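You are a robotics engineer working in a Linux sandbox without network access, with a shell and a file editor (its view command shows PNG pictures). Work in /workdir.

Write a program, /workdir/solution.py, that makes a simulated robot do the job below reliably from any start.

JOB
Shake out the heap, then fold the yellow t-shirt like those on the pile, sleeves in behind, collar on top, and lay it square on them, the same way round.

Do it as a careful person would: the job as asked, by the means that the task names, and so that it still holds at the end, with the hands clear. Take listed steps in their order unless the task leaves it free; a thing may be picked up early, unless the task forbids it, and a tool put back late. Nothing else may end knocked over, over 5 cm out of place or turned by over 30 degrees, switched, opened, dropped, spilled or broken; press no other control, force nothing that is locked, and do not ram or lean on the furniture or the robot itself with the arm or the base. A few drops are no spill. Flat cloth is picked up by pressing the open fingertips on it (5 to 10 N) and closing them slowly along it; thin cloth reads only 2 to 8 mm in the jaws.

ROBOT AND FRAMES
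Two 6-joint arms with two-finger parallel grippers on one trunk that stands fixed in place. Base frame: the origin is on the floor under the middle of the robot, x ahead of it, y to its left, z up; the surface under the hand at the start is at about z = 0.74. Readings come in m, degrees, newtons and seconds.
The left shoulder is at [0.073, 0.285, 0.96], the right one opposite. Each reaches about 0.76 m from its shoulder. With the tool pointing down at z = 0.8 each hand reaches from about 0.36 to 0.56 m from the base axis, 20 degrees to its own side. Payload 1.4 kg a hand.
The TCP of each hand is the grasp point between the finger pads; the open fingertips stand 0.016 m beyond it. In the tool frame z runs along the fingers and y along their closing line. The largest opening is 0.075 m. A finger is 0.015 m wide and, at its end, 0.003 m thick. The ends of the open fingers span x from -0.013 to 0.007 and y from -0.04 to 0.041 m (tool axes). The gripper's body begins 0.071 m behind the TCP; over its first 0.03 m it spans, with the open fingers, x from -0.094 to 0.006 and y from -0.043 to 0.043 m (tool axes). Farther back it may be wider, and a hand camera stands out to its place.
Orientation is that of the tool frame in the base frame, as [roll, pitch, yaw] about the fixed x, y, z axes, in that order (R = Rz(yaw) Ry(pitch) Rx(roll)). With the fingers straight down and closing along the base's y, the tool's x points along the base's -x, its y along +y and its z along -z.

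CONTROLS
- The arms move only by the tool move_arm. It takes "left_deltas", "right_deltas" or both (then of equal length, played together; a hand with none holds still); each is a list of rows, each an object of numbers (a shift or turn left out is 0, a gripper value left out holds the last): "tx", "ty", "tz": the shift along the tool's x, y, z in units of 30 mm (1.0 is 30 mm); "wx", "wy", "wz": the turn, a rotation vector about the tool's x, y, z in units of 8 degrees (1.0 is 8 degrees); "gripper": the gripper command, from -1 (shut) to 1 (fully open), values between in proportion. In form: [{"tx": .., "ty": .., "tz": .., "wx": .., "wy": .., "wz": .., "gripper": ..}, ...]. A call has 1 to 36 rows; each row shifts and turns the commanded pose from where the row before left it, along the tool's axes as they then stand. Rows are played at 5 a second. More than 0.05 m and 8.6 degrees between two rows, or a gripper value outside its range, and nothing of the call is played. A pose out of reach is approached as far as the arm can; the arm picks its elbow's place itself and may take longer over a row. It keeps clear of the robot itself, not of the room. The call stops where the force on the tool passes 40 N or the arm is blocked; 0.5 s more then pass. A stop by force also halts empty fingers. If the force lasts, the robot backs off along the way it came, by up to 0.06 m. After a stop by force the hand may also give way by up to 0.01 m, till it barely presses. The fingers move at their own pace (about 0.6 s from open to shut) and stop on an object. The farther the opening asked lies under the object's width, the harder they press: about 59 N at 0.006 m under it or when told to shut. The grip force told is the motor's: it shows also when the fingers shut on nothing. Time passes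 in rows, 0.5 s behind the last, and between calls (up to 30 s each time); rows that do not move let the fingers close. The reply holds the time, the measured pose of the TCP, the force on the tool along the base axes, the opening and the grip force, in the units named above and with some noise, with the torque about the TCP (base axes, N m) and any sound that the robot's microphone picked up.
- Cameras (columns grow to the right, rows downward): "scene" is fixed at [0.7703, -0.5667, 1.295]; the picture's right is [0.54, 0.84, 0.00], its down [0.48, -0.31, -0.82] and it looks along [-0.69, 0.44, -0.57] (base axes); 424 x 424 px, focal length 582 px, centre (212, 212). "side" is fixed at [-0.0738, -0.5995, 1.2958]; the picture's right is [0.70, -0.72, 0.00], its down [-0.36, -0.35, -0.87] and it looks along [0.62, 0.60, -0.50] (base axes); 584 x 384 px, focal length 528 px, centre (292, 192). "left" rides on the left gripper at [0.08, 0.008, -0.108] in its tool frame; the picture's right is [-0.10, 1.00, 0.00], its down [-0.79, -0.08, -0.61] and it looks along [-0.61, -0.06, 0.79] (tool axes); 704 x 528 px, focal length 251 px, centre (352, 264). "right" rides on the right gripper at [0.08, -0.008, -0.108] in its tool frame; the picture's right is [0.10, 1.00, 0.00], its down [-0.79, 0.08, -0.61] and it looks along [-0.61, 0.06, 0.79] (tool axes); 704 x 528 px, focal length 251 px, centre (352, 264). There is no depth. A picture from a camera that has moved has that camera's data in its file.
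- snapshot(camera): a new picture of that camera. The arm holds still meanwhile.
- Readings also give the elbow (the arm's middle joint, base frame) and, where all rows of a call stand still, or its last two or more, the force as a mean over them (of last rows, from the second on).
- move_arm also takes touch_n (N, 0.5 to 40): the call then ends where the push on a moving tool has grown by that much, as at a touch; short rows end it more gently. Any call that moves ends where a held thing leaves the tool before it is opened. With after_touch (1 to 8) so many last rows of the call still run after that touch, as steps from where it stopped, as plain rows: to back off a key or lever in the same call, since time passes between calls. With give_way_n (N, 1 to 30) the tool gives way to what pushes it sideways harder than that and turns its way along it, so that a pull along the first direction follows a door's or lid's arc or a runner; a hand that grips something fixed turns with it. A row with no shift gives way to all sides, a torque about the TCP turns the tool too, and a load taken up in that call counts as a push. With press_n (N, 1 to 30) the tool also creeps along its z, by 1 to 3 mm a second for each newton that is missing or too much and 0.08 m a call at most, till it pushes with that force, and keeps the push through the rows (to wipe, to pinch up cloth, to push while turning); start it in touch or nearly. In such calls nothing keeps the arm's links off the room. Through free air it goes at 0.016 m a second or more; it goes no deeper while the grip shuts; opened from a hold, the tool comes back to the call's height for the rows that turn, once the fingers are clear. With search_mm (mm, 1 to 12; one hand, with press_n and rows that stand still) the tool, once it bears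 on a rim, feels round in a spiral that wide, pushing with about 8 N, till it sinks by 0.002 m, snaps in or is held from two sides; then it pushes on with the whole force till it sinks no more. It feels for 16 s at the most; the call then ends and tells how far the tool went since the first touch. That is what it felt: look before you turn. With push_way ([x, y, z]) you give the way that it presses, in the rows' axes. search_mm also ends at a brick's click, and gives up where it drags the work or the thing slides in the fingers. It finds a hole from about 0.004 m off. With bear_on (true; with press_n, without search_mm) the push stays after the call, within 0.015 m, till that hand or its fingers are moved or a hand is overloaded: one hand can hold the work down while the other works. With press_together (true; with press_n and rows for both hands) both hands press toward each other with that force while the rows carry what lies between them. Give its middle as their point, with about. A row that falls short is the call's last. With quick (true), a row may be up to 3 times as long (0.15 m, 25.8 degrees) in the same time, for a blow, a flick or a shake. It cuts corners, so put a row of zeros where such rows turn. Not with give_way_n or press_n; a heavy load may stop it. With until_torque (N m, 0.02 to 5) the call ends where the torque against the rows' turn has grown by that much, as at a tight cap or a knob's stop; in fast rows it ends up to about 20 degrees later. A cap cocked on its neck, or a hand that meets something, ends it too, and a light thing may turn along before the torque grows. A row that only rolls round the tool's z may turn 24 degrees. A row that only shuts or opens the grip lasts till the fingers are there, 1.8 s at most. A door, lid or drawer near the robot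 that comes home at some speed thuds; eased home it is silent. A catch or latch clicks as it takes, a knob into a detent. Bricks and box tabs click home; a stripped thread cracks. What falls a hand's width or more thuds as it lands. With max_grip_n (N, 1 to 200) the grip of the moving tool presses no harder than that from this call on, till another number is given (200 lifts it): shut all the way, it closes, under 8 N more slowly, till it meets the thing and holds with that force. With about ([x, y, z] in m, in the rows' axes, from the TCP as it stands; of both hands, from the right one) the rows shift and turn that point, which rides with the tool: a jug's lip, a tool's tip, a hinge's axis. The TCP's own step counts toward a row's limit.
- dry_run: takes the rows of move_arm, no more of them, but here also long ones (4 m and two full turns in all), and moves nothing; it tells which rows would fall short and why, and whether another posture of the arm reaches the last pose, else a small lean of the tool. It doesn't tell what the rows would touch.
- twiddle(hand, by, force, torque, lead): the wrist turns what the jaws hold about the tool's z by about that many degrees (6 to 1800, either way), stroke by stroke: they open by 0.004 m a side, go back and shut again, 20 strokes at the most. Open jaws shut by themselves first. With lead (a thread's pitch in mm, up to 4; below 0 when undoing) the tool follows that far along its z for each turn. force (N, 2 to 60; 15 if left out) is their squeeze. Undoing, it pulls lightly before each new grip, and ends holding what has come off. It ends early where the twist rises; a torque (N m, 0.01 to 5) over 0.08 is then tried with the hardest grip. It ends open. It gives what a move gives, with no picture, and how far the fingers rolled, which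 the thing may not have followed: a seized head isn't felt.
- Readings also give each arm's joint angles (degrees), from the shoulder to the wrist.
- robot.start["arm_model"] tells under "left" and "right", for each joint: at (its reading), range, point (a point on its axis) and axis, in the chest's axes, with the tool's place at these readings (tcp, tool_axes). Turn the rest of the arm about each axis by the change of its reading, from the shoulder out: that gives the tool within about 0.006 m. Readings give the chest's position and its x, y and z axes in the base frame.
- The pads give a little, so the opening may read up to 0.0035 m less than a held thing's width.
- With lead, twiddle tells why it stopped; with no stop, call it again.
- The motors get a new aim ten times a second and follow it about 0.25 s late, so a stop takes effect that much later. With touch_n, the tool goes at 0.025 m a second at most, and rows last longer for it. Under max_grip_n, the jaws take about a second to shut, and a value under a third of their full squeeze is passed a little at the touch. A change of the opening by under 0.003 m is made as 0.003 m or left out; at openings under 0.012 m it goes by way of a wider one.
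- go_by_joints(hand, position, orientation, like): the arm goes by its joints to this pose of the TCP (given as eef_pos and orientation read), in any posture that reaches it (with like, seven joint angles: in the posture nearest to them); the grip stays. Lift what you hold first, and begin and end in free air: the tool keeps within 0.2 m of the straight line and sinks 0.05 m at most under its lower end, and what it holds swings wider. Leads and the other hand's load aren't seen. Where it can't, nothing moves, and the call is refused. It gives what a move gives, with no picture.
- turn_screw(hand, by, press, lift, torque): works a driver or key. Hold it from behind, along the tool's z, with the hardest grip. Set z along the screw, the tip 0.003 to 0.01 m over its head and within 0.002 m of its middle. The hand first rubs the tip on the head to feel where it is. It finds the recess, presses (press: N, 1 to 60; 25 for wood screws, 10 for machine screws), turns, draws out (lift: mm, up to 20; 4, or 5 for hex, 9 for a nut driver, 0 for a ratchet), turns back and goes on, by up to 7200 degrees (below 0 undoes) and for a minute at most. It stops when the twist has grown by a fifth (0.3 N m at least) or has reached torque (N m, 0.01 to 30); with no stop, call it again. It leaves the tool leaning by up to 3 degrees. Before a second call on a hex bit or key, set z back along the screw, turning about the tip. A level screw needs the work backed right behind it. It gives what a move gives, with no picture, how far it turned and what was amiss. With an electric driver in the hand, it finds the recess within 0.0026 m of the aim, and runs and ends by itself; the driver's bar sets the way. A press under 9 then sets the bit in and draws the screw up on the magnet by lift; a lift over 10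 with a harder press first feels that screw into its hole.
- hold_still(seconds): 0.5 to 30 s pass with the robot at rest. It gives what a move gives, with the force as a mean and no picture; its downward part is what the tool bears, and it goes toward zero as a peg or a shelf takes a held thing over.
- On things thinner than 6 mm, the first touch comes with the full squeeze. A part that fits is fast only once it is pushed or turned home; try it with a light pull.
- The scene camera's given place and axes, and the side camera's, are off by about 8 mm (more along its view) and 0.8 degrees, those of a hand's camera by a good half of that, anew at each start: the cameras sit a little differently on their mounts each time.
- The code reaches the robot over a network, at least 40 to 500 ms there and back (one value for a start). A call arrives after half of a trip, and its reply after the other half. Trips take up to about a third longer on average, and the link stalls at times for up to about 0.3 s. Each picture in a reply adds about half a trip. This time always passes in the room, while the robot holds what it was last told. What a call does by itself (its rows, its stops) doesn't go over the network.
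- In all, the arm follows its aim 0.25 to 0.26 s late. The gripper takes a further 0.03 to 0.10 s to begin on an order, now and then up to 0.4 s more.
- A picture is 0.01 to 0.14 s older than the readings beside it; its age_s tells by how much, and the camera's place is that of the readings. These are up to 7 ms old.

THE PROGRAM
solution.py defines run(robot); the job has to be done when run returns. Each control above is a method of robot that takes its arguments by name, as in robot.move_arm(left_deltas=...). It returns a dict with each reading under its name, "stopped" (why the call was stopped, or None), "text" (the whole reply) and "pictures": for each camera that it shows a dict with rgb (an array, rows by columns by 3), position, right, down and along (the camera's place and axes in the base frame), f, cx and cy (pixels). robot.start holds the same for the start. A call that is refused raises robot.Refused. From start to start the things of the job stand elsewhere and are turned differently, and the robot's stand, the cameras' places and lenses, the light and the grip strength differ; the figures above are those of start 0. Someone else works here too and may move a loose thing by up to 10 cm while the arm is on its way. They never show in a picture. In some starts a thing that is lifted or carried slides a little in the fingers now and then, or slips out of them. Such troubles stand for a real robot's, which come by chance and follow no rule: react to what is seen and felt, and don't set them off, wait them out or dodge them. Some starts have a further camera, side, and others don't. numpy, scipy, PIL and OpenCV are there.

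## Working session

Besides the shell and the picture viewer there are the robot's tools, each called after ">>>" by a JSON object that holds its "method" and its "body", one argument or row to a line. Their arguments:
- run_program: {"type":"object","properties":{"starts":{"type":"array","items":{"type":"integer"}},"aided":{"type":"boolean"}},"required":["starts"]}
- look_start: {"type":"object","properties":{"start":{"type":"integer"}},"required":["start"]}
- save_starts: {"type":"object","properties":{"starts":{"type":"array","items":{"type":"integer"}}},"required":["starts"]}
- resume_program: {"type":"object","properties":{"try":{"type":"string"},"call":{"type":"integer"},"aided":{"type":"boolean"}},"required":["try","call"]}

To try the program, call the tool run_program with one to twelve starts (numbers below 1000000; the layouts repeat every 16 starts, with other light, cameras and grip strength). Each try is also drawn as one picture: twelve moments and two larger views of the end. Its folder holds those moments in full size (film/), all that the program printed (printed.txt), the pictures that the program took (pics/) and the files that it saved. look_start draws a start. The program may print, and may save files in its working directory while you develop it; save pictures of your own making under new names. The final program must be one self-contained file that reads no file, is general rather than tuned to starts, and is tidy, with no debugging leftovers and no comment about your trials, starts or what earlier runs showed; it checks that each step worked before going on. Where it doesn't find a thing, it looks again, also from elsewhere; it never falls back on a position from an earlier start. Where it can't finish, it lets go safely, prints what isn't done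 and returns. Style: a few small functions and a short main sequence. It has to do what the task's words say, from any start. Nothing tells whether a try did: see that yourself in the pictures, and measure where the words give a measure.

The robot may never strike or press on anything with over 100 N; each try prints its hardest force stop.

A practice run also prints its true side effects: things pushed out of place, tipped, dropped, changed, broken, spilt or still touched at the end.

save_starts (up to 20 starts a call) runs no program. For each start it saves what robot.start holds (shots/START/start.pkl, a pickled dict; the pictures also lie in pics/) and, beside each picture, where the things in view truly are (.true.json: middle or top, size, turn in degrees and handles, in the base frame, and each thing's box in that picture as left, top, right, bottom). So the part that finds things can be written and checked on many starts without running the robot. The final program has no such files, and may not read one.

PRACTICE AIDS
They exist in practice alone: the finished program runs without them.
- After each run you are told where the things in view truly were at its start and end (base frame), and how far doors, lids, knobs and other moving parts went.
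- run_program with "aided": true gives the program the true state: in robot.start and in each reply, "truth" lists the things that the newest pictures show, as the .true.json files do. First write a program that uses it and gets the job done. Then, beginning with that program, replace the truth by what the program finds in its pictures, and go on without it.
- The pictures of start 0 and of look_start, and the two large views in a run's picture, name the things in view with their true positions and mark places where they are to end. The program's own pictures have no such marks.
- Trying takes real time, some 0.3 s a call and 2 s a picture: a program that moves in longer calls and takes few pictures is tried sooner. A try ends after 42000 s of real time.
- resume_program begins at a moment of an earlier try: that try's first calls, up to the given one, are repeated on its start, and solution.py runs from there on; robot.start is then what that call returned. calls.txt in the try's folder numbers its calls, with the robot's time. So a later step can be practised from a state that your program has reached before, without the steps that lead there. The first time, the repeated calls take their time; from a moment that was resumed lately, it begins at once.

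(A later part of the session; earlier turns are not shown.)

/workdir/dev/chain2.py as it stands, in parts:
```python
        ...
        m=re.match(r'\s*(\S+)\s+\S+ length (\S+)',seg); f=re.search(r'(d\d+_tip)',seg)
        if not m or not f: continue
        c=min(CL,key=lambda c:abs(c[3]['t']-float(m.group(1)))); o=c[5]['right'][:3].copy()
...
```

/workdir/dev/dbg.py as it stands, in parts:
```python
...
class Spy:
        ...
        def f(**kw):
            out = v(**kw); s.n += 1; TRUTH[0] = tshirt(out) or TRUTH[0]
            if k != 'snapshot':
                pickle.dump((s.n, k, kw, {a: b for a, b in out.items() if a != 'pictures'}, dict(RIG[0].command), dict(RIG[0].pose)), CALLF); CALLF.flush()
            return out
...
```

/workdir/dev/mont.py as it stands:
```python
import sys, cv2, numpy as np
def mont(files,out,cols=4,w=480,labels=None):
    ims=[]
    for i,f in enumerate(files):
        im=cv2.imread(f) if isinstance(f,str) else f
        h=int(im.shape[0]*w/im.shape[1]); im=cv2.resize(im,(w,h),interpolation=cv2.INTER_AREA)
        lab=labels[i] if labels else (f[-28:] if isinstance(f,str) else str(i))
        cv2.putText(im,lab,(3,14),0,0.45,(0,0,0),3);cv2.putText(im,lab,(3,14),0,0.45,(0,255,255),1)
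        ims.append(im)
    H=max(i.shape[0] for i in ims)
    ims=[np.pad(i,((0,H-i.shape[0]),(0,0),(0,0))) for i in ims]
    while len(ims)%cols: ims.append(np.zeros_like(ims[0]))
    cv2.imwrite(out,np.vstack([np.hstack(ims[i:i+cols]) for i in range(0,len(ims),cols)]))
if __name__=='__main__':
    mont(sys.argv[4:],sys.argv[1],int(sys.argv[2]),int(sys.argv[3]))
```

View /workdir/dev/m1.png

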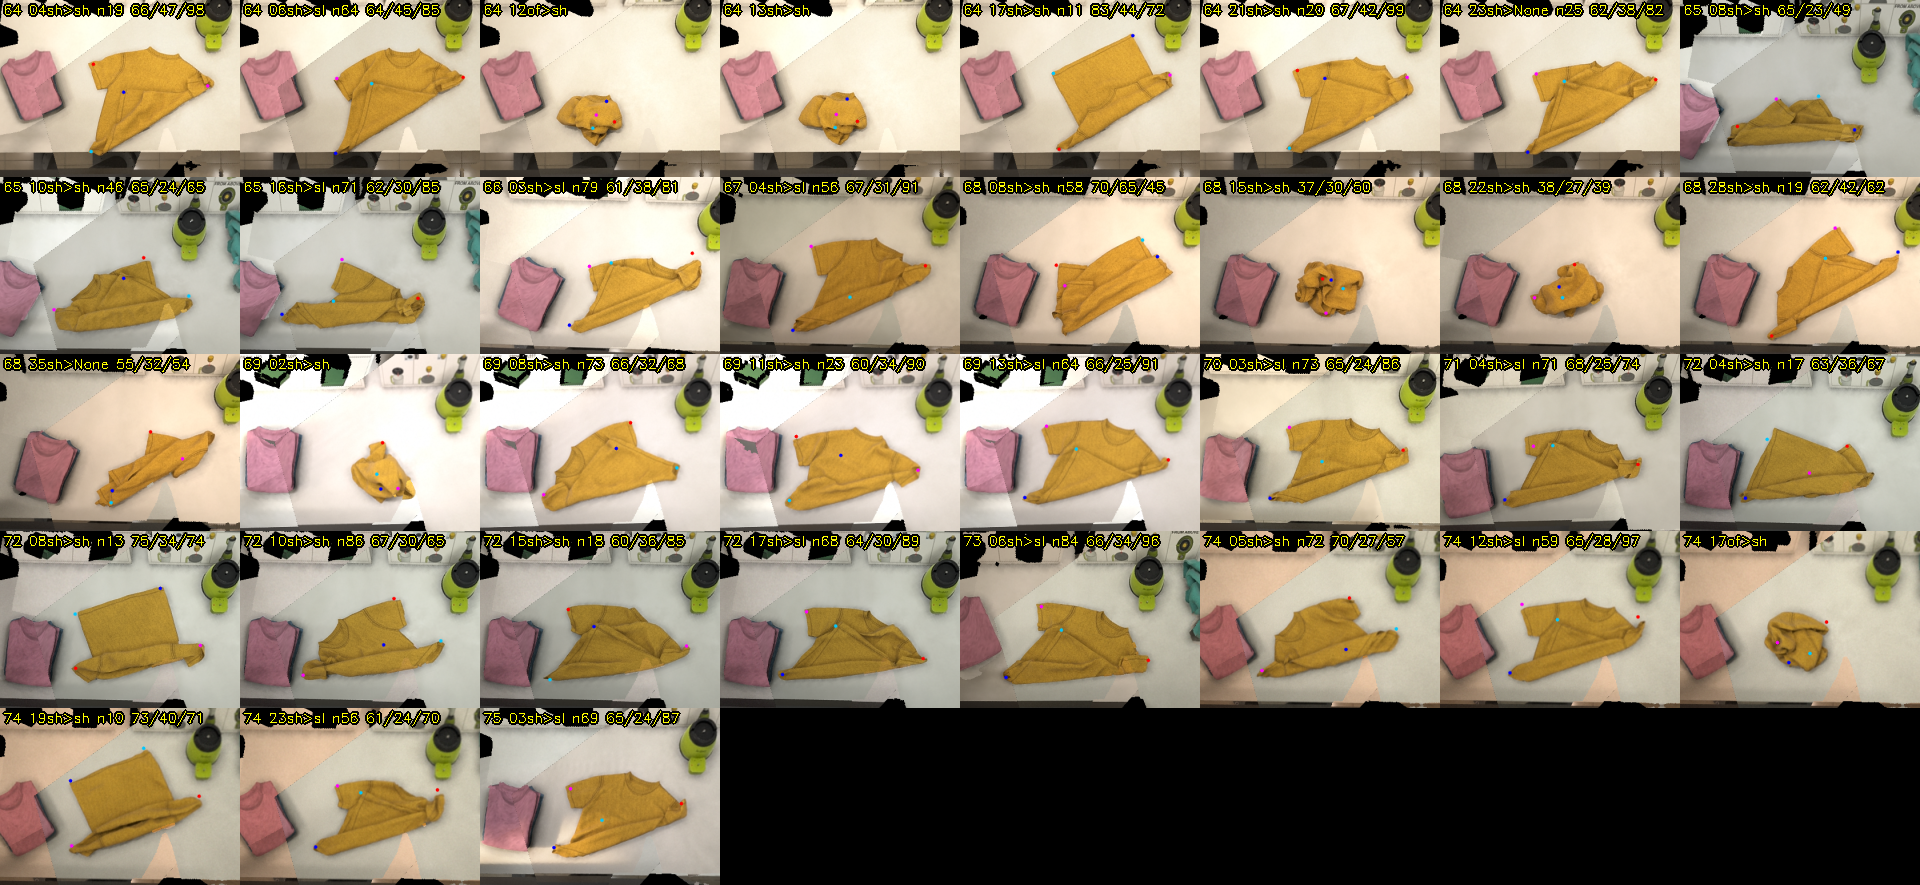

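```bash
cd /workdir && sed -i "s/if not m or not f: continue/if not m or not f or 'pressed' not in seg: continue/" dev/chain2.py && python3 dev/chain2.py 047 2>&1 | tail -22; grep -B6 -E "INTERR" runs/047_start68/log.txt | cut -c1-240; grep -B3 -E "INTERR" runs/047_start{64,74}/log.txt | cut -c1-240
```

```text
67 d04 s1 .49>H0S3 L.47 | s1 .53>H-1S7 L.53
68 d08 s5 .44>H0S6 R | H1 .5>s1N4 L.45 | H1 .53>s2N6 L.47 | H2 .54>s6 R | s6N8 .47>H2 R | H5 .45>N2s4 L.40
68 d15 h3 .53>N3 L.45 | h3 .53>N6S8 L.47 | h2 .52>N7S7 R | N1S10 .41>h0H4 R | h1H3 .45>N0 R
68 d22 s6N8 .41>H2S5h6 R | H4 .39>s4N4 R | s5h6 .38>H3 R | H4 .39>s2N6 R | s1 .45>S1H3 R | S4 .41>h0s3H4 L
68 d28 s2h8 .38>S1 R | S4 .47>h0s7 R | h1 .47>S1N1 R | N4 .48>H1 R | H2 .53>s0N8 L.54
68 d35 s6 .41>H2 R | H5 .35>s4N7 R | s4 .41>S2H4 R | S3 .45>h0 R | h2 .48>N0S7 R | N1 .48>h1H3 L.50
69 d08 h5H8 .35>s1S4N6 R | S3s5 .41>h4 R | h2 .40>S3 R | S5 .44>h0s3 R | h1 .55>S1 L.51
69 d11 s2H10 .47>S1 R | S1 .55>h1 L.49
69 d13 s2 .52>H0S6 L.52
70 d03 s1 .51>H0S6 L.47
71 d04 S2 .42>s1h3 R | s1 .56>H1 L.48
72 d04 H3 .42>N4s5 R | N1 .51>H0h6 L.49
72 d08 h4 .46>S0N8 R | S1 .50>s0h3 L.46 | S1 .53>s0h3 L.48
72 d10 h2 .55>S0 L.50
72 d15 s2 .53>S0H6 L.47 | s2 .53>S1H6 L.45 | s4 .53>S1H3 R | S2 .54>h0 L.52
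72 d17 s2 .53>H0S8 L.50
73 d06 S0 .49>h0s1 L.45 | S1 .49>s2h4 R | s1 .56>H0S5 L.50
74 d05 s3N10 .44>H5S6h8 R | x .39>h0s7 R | h2 .56>S0 L.51
74 d12 s2 .50>S0H7 L.47 | s3 .51>S0H6 R | S3 .52>s0h3 L.47 | S3 .54>s0h2 L.47 | S2 .55>s1h2 R | s3 .55>H0 L.48
74 d19 s2 .54>S1H5 L.49
74 d23 H3 .48>s0N6 R | s4 .52>H0 L.47 | s5 .54>H0 L.51
75 d03 s1 .51>H0S5 L.47
 393.7  4688 pressed {'right': ((3.8), 7.0, [0.382, -0.268, 0.74, 0.0, 0.0, 0.0])}
 394.5  4702 level {'right': ((0.3), 7.7)}
 398.3  4779 shut [('right', 0.0043)]
 408.1  4933 length 0.37
 408.1  4935 d14_tip call 203 open 0.22 own [[0.389, -0.345, 0.742], [0.345, -0.399, 0.742], [0.392, -0.5, 0.743], [0.287, -0.412, 0.77]] neck [0.359, -0.51, 0.948] top 0.963
 408.1  4935 strained False [0.31-0.356j] 0.732 277 6.7 [51.135  0.104  0.145]
 408.1  4935 INTERRUPTED Interrupted('out of reach')
--
 574.3  6688 pressed {'right': ((5.6), 6.9, [0.362, -0.282, 0.74, 0.0, 0.0, 0.0])}
 575.1  6700 level {'right': ((0.5), 9.8)}
 582.9  6819 shut [('right', 0.004)]
 592.7  6935 length 0.414
 592.7  6938 d21_tip call 283 open 0.21 own [[0.355, -0.328, 0.763], [0.304, -0.308, 0.742], [0.428, -0.34, 0.741], [0.369, -0.489, 0.946]] neck [0.375, -0.405, 0.782] top 0.949
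 595.9  6971 pressed {'left': ((11.2), 2.2, [0.315, -0.322, 0.74, 43.378, 0.0, 0.0])}
 597.8  7012 INTERRUPTED Interrupted('a hand did not get to its place')
runs/047_start64/log.txt- 503.6  5295 d12_after_off call 203 open 0.18 own [[0.385, -0.243, 0.742], [0.29, -0.195, 0.742], [0.313, -0.271, 0.744], [0.336, -0.207, 0.789]] neck [0.406, -0.202, 0.742] top 0.829
runs/047_start64/log.txt- 514.3  5317 pressed {'right': ((9.3), 5.9, [0.25, -0.21, 0.74, -15.499, -0.09, 0.371])}
runs/047_start64/log.txt- 515.1  5333 level {'right': ((0.3), 6.0)}
runs/047_start64/log.txt: 520.0  5467 INTERRUPTED Interrupted('stopped in row 8 (right hand): the held thing left the tool; the commanded pose is now the measured one')
--
runs/047_start74/log.txt- 934.9  9601 neckline [0.06  0.059 0.05 ]
runs/047_start74/log.txt- 941.5  9612 pressed {'left': ((9.4), 1.0, [0.462, -0.168, 0.74, 29.667, 0.0, 0.0]), 'right': ((12.4), 5.9, [0.354, -0.482, 0.74, 0.0, 0.0, 0.0])}
runs/047_start74/log.txt- 942.6  9629 level {'left': ((0.5), 6.5), 'right': ((0.4), 6.0)}
runs/047_start74/log.txt: 947.6  9707 INTERRUPTED Interrupted('stopped in row 8 (right hand): the held thing left the tool; the commanded pose is now the measured one')
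```

```bash
cd /workdir && ls runs/047_start68/pics | grep png | wc -l; ls runs/047_start68/pics | grep png | tail -22 | tr '\n' ' '; grep -E "length|shut|_after_" runs/047_start68/log.txt | tail -26 | cut -c1-60 | awk '{printf "%s %s %s %s; ", $1,$3,$4,$5}'; cd dev; python3 - <<'E'
import glob,cv2
from mont import mont
fs=sorted(glob.glob('/workdir/runs/047_start68/pics/*left.png'))[-18:]
mont([cv2.imread(f) for f in fs],'/workdir/dev/m1.png',6,320,[f.split('/')[-1] for f in fs])
E
```

```text
96
389_left.png 393_right.png 402_left.png 403_left.png 424_left.png 425_right.png 427_left.png 437_left.png 441_right.png 449_left.png 453_right.png 462_left.png 466_right.png 474_left.png 478_right.png 487_left.png 491_right.png 499_left.png 500_left.png 520_left.png 521_right.png 523_left.png 643.9 shut [('right', 0.0061)]; 654.4 length 0.38 ; 671.5 shut [('right', 0.0038)]; 681.4 length 0.472 ; 699.6 shut [('right', 0.0044)]; 709.8 length 0.47 ; 727.9 shut [('right', 0.0041)]; 738.4 length 0.48 ; 757.0 shut [('right', 0.0037)]; 767.0 length 0.538 ; 778.4 shut [('left', 0.0038)]; 814.2 d28_after_shake call 379; 835.2 shut [('right', 0.0034)]; 845.3 length 0.41 ; 862.5 shut [('right', 0.0048)]; 872.9 length 0.358 ; 886.4 shut [('right', 0.0042)]; 896.2 length 0.412 ; 908.8 shut [('right', 0.0038)]; 918.9 length 0.458 ; 936.8 shut [('right', 0.0036)]; 946.6 length 0.482 ; 965.2 shut [('right', 0.0028)]; 975.4 length 0.484 ; 987.2 shut [('left', 0.0038)]; 1022.6 d35_after_shake call 471; 
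```

View /workdir/runs/047_start68/film.png

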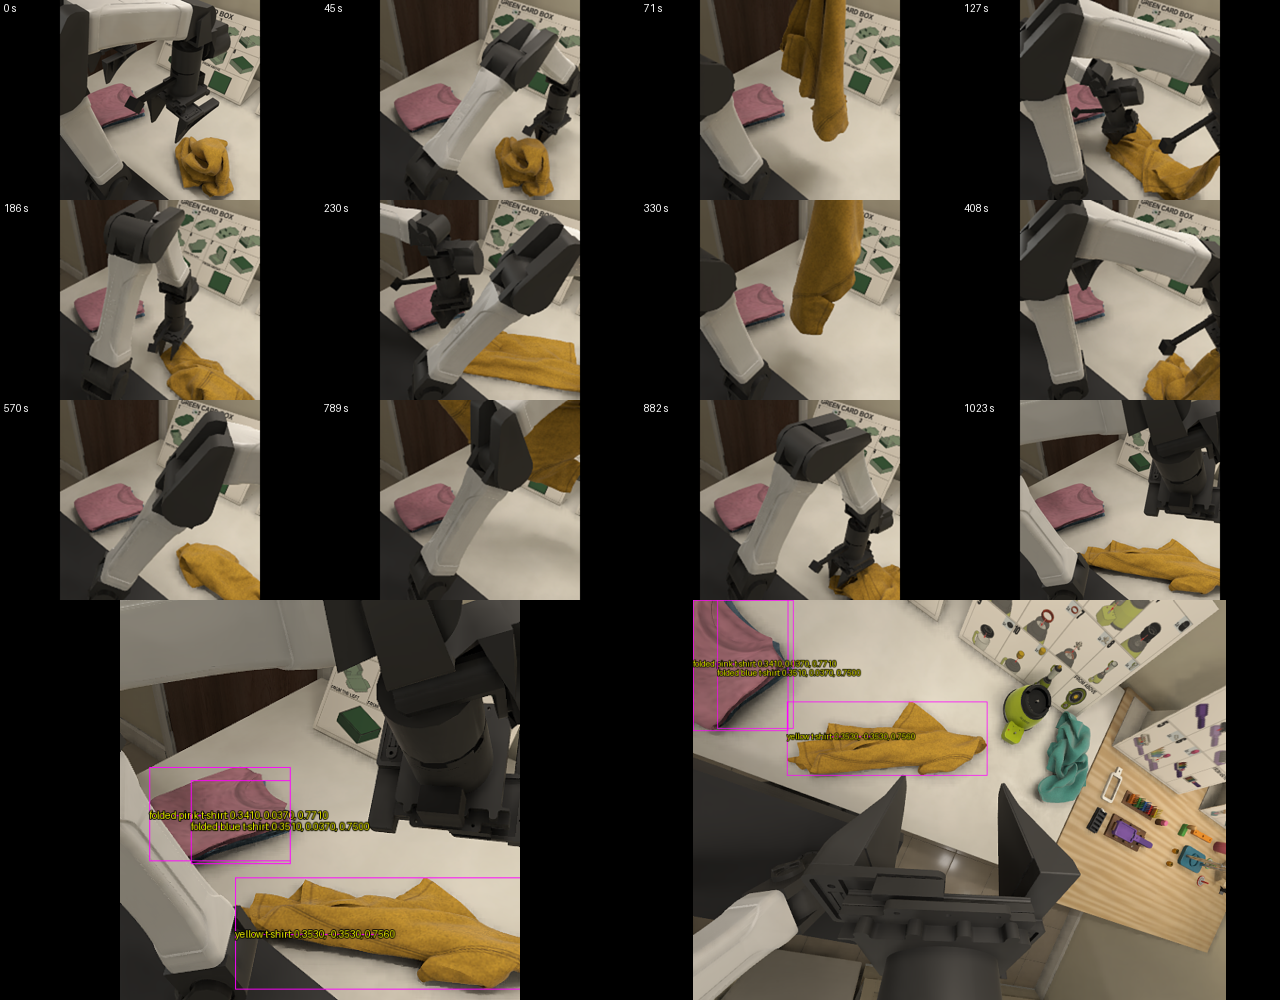

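View /workdir/dev/m1.png

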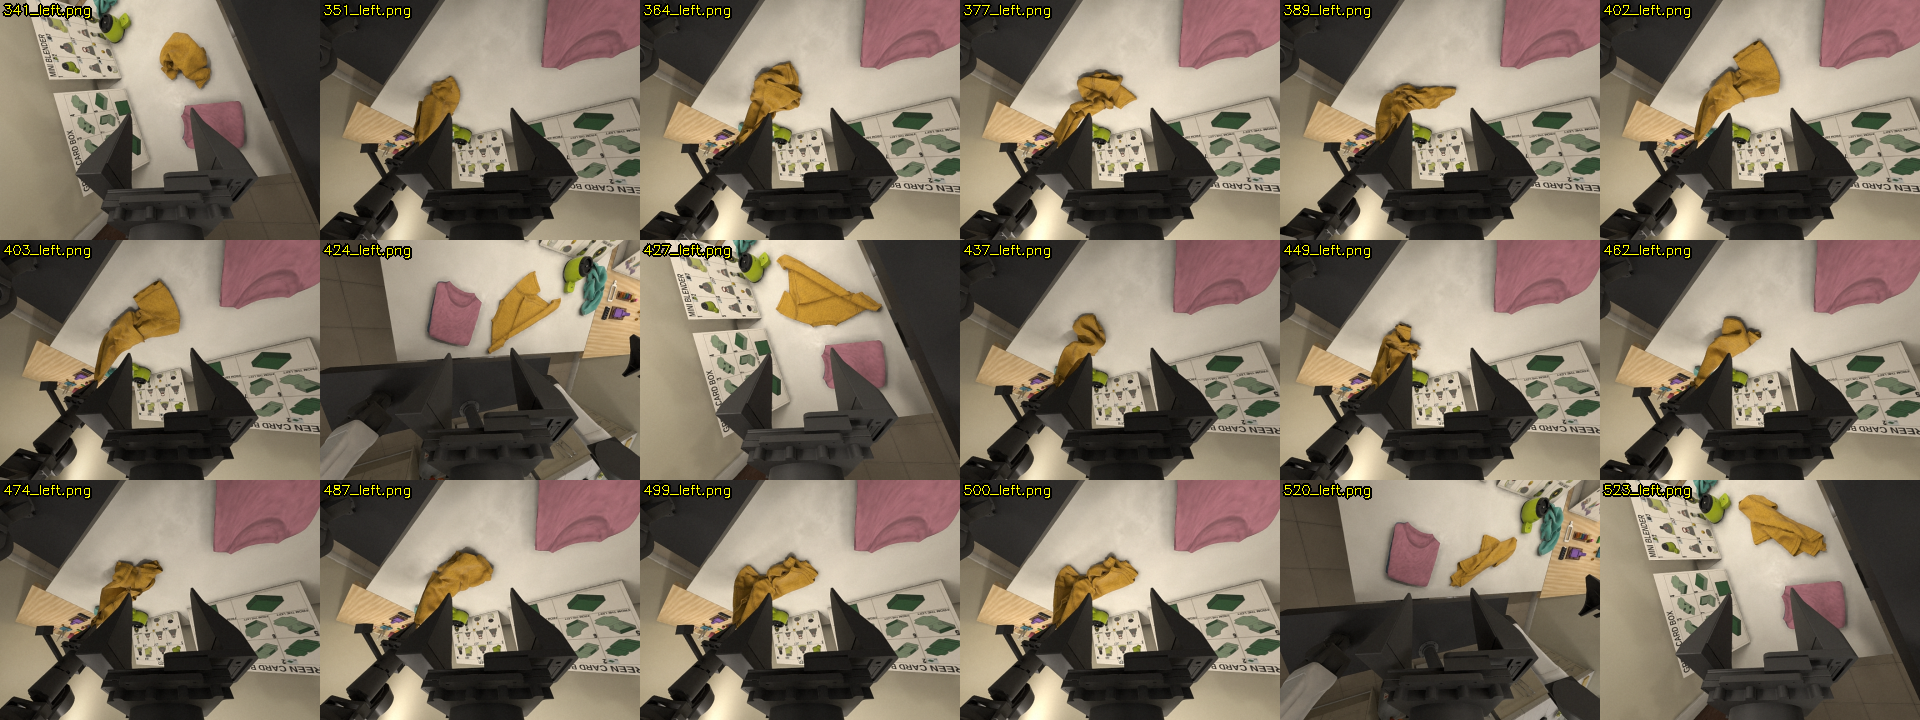

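```bash
cd /workdir && sed -n '/^def spread_by_sleeves/,/^def hand/p;/^def sleeve_grips/,/^def next_step/p' dev/src_ctx9/g_job.py | cut -c1-220; python3 dev/seq.py 040_start{28,38} 043_start47 '-k=shake|sleeves' -c=8 -w=240; cp dev/m1.png dev/m2.png; python3 dev/seq.py 047 '-k=sleeves|flat|sides' -c=8 -w=240
```

```text
def spread_by_sleeves(rig, scene, failed, left, right, side):
    """Take one sleeve's end and the other shoulder, and lay the shirt out with its hem toward the robot."""
    hem = np.array([0.155j, -0.155j]) - 0.04j * side
    place = scene.best_place([*hem, 0.33 - 0.25j, 0.33 + 0.23j], 5,
                             {"left": [hem[0] - 0.04, hem[0] + 0.02j, 0.26 + 0.24j], "right": [hem[1] - 0.04, 0.3 - 0.25j]}, 0.28 + 0.19j)
    hold = take(rig, scene, left, right, opening=0.036 + 0.005 * failed)
    hold.lift(place.at(0.13), place.way, TABLE + 0.52)
    hold.stretch(0.6)
    shake(rig, HANDS)
    hold.lay(place, (-0.02, 0.41), (0, 0.35, 0.2), (0.26, 0.09, 0.2), (0.28, 0.035, 0.1))


def handiest(scene, hand, places):
def sleeve_grips(scene, top, side):
    """The handiest places at the end of this side's sleeve and on the other shoulder, the left one first."""
    cuff, shoulder = np.linspace(SLEEVE_END, CUFF_END, 6) - 0.005 - 0.016j, np.linspace(SHOULDER_END, NECK, 6)[:4].conj() - 0.017
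    lines = (cuff, shoulder) if side > 0 else (shoulder.conj(), cuff.conj())
    return [handiest(scene, hand, [scene.on_cloth(place) for place in top.at(line)]) for hand, line in zip(HANDS, lines)]


def handy(scene, grips):
    return all(scene.awkward(hand, place) < 0.045 for hand, place in zip(HANDS, grips))


def possible_steps(scene):
    """The steps that suit the way the shirt lies on the table, the one nearest to the end first."""
    edge = outline(scene.shirt)
    strip, whole, near_hem = (match(edge, pattern, (-54, 55)) for pattern in (STRIP, FLAT, HEM))
    far_hem = match(edge, HEM, (130, 240))
    top, side = max((match(edge, LEFT_TOP, (-80, 40)), 1), (match(edge, RIGHT_TOP, (10, 100)), -1), (whole, 1), (strip, 0),
                    key=lambda one: one[0].share)
    LOG(RIG[0], 'area %.3f' % area(scene.shirt), *('%s %.2f %d' % (n, f.share, np.angle(f.way, deg=True)) for n, f in dict(whole=whole, near=near_hem, far=far_hem, top=top).items()), 'stray %.3f' % stray(edge, strip, STR
    collar = scene.collar(top) or area(scene.shirt) > 0.11 and scene.collar(whole)
    if stray(edge, strip, STRIP) < 0.035:
        yield fold_onto_pile, strip._replace(origin=scene.edge_from("right", strip.at(-0.1), strip.way) + 0.011 * strip.way)
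    if collar and area(scene.shirt) > 0.105 and near_hem.share > 0.6:
        LOG(RIG[0], 'own', np.round(near_hem.own(collar), 3))
        if abs(near_hem.own(collar).real) < 0.028 and abs(near_hem.own(collar).imag) < 0.06:
            yield fold_sides, Fit(collar, unit(collar - near_hem.at(HEM_END.real)), 1)
    if collar and side and top.share > 0.6 and handy(scene, sleeve_grips(scene, top, side)):
        yield spread_by_sleeves, *sleeve_grips(scene, top, side), side
    hem, inset = max((near_hem, 0.01), (far_hem, 0.004), key=lambda one: one[0].share)
    grips = [hem_corner(scene, hand, hem, inset) for hand in HANDS]
    if hem.share > 0.73 and (collar or top.share < hem.share) and handy(scene, grips):
        yield lay_flat, *grips, hem.way
    yield shake_out, -1 if collar else 1


def next_step(scene, done, failed=()):
```

View /workdir/dev/m2.png

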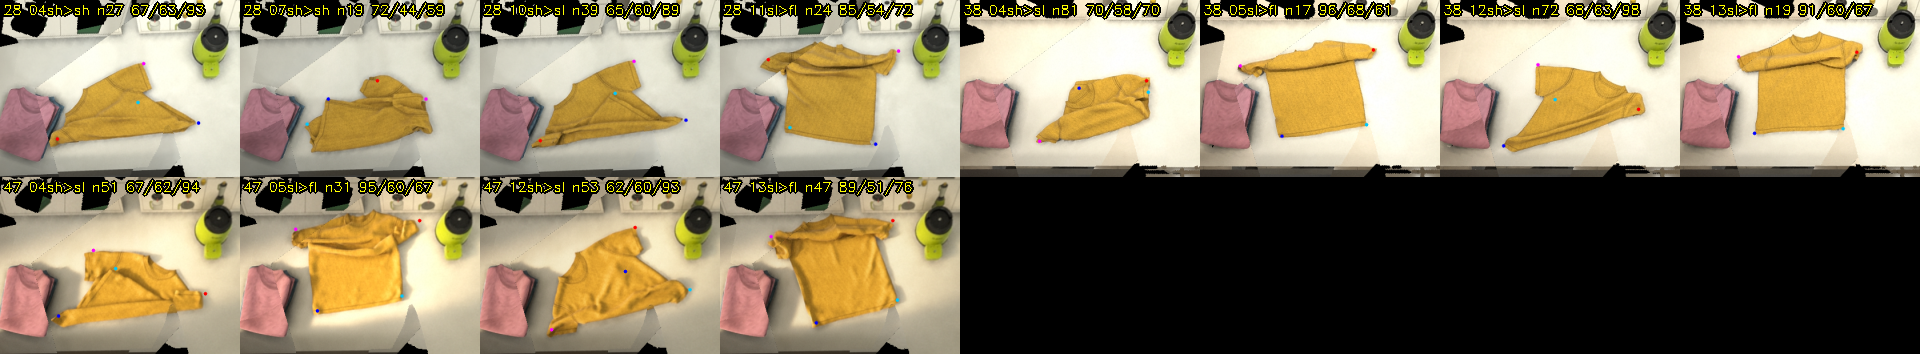

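View /workdir/dev/m1.png

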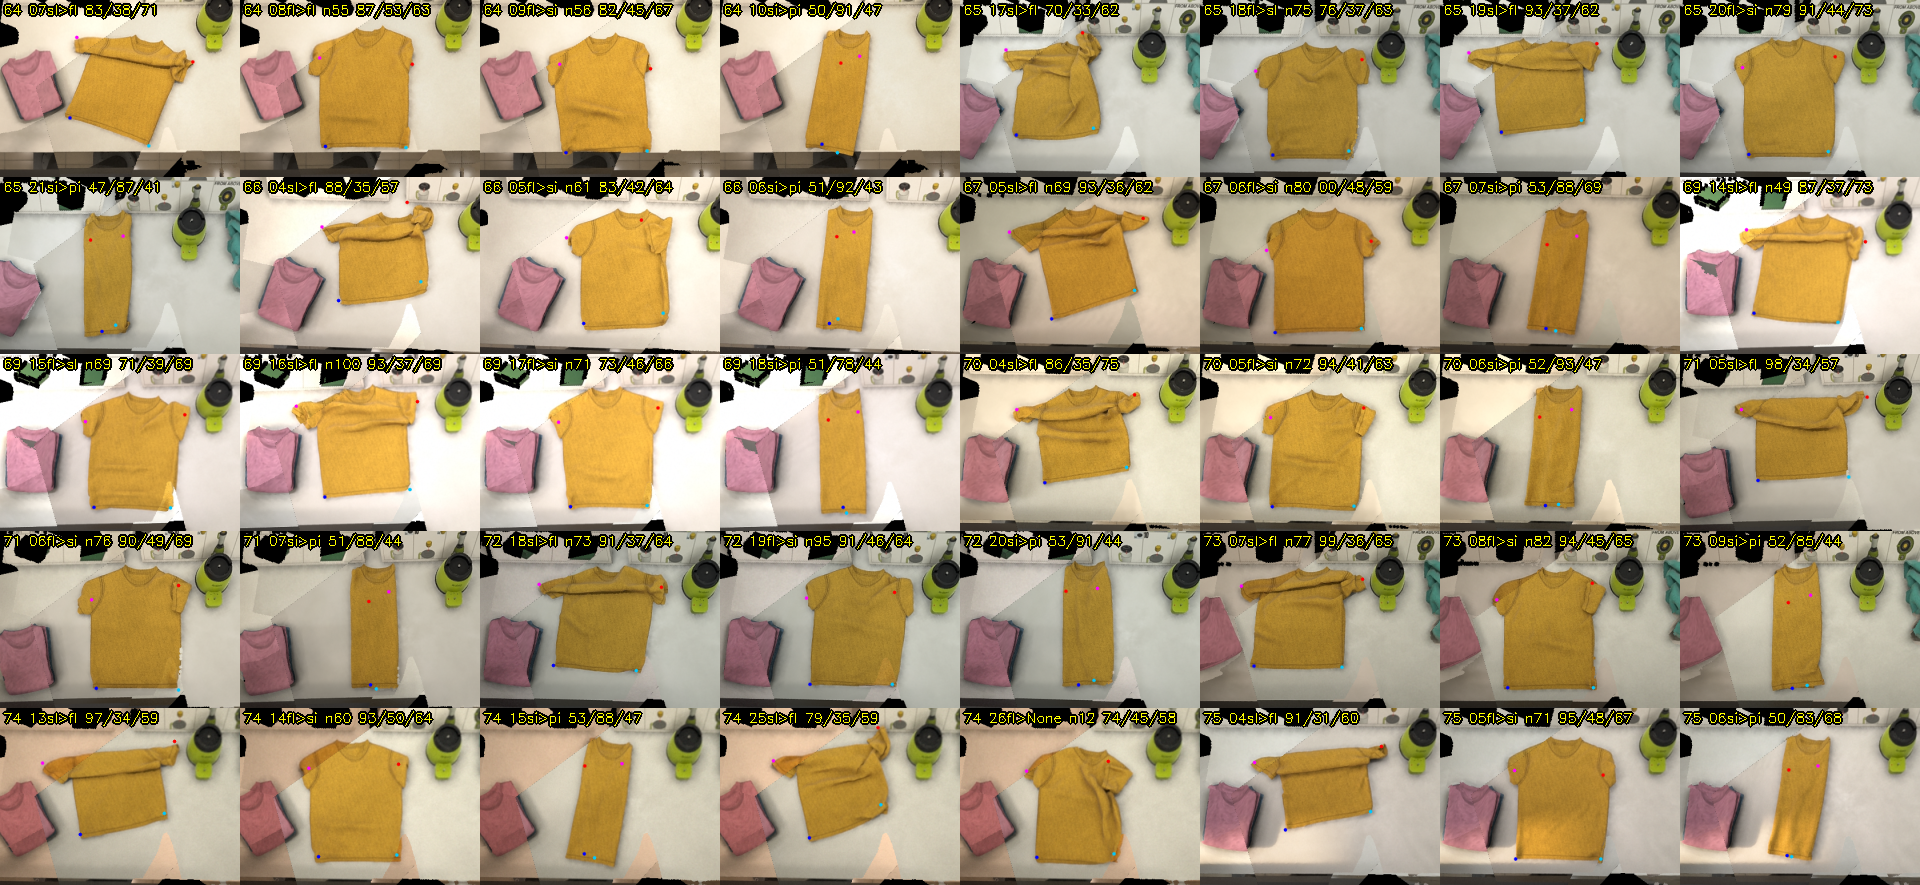

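```bash
cd /workdir; ls; ls src dev; wc -l src/*
```

```text
calls.pkl
dev
final.py
log.txt
mk.sh
old
pics
runs
shots
solution.py
src
start0
dev:
abc.py
acc.py
ba.py
ba0.pkl
ba1.pkl
ba10.pkl
ba11.pkl
ba2.pkl
ba3.pkl
ba4.pkl
ba5.pkl
ba6.pkl
ba7.pkl
ba8.pkl
ba9.pkl
base.py
brief.sh
calls.py
chain.py
chain2.py
choose.py
cuff.py
dbg.py
depth.py
dry.py
dry.sh
dry2.py
edit.py
exp10.py
exp2.py
exp3.py
exp4.py
exp5.py
exp6.py
exp7.py
exp8.py
exp9.py
exp_cal.py
face.py
face2.py
faces.pkl
fin.py
fitarm.py
fitarm2.py
fitbody.py
fitbody2.py
fitm.py
flats.py
flow.sh
hires.py
hull.py
land.py
lastcall.py
lean.py
lib.py
m1.png
m2.png
mont.py
neat.py
neck.py
o.png
opc.py
ortho0.py
peek.py
pile.py
res.sh
rows.pkl
rowsdata.py
seq.py
show.py
src_046
src_ctx5
src_ctx6
src_ctx8
src_ctx9
states.py
stops.py
strips.py
t1.py
t2.py
t3.py
t4.py
tcal.py
tips.py
tips2.py
tips3.py
top.log
tri.py
trunk.py
variant.txt
viewsearch.py
widths.py
zoom.py

src:
a_head.py
b_arm.py
c_calib.py
d_see.py
e_scene.py
f_handle.py
g_job.py
h_main.py
   16 src/a_head.py
  209 src/b_arm.py
   84 src/c_calib.py
  164 src/d_see.py
  205 src/e_scene.py
  180 src/f_handle.py
  255 src/g_job.py
   13 src/h_main.py
 1126 total
```

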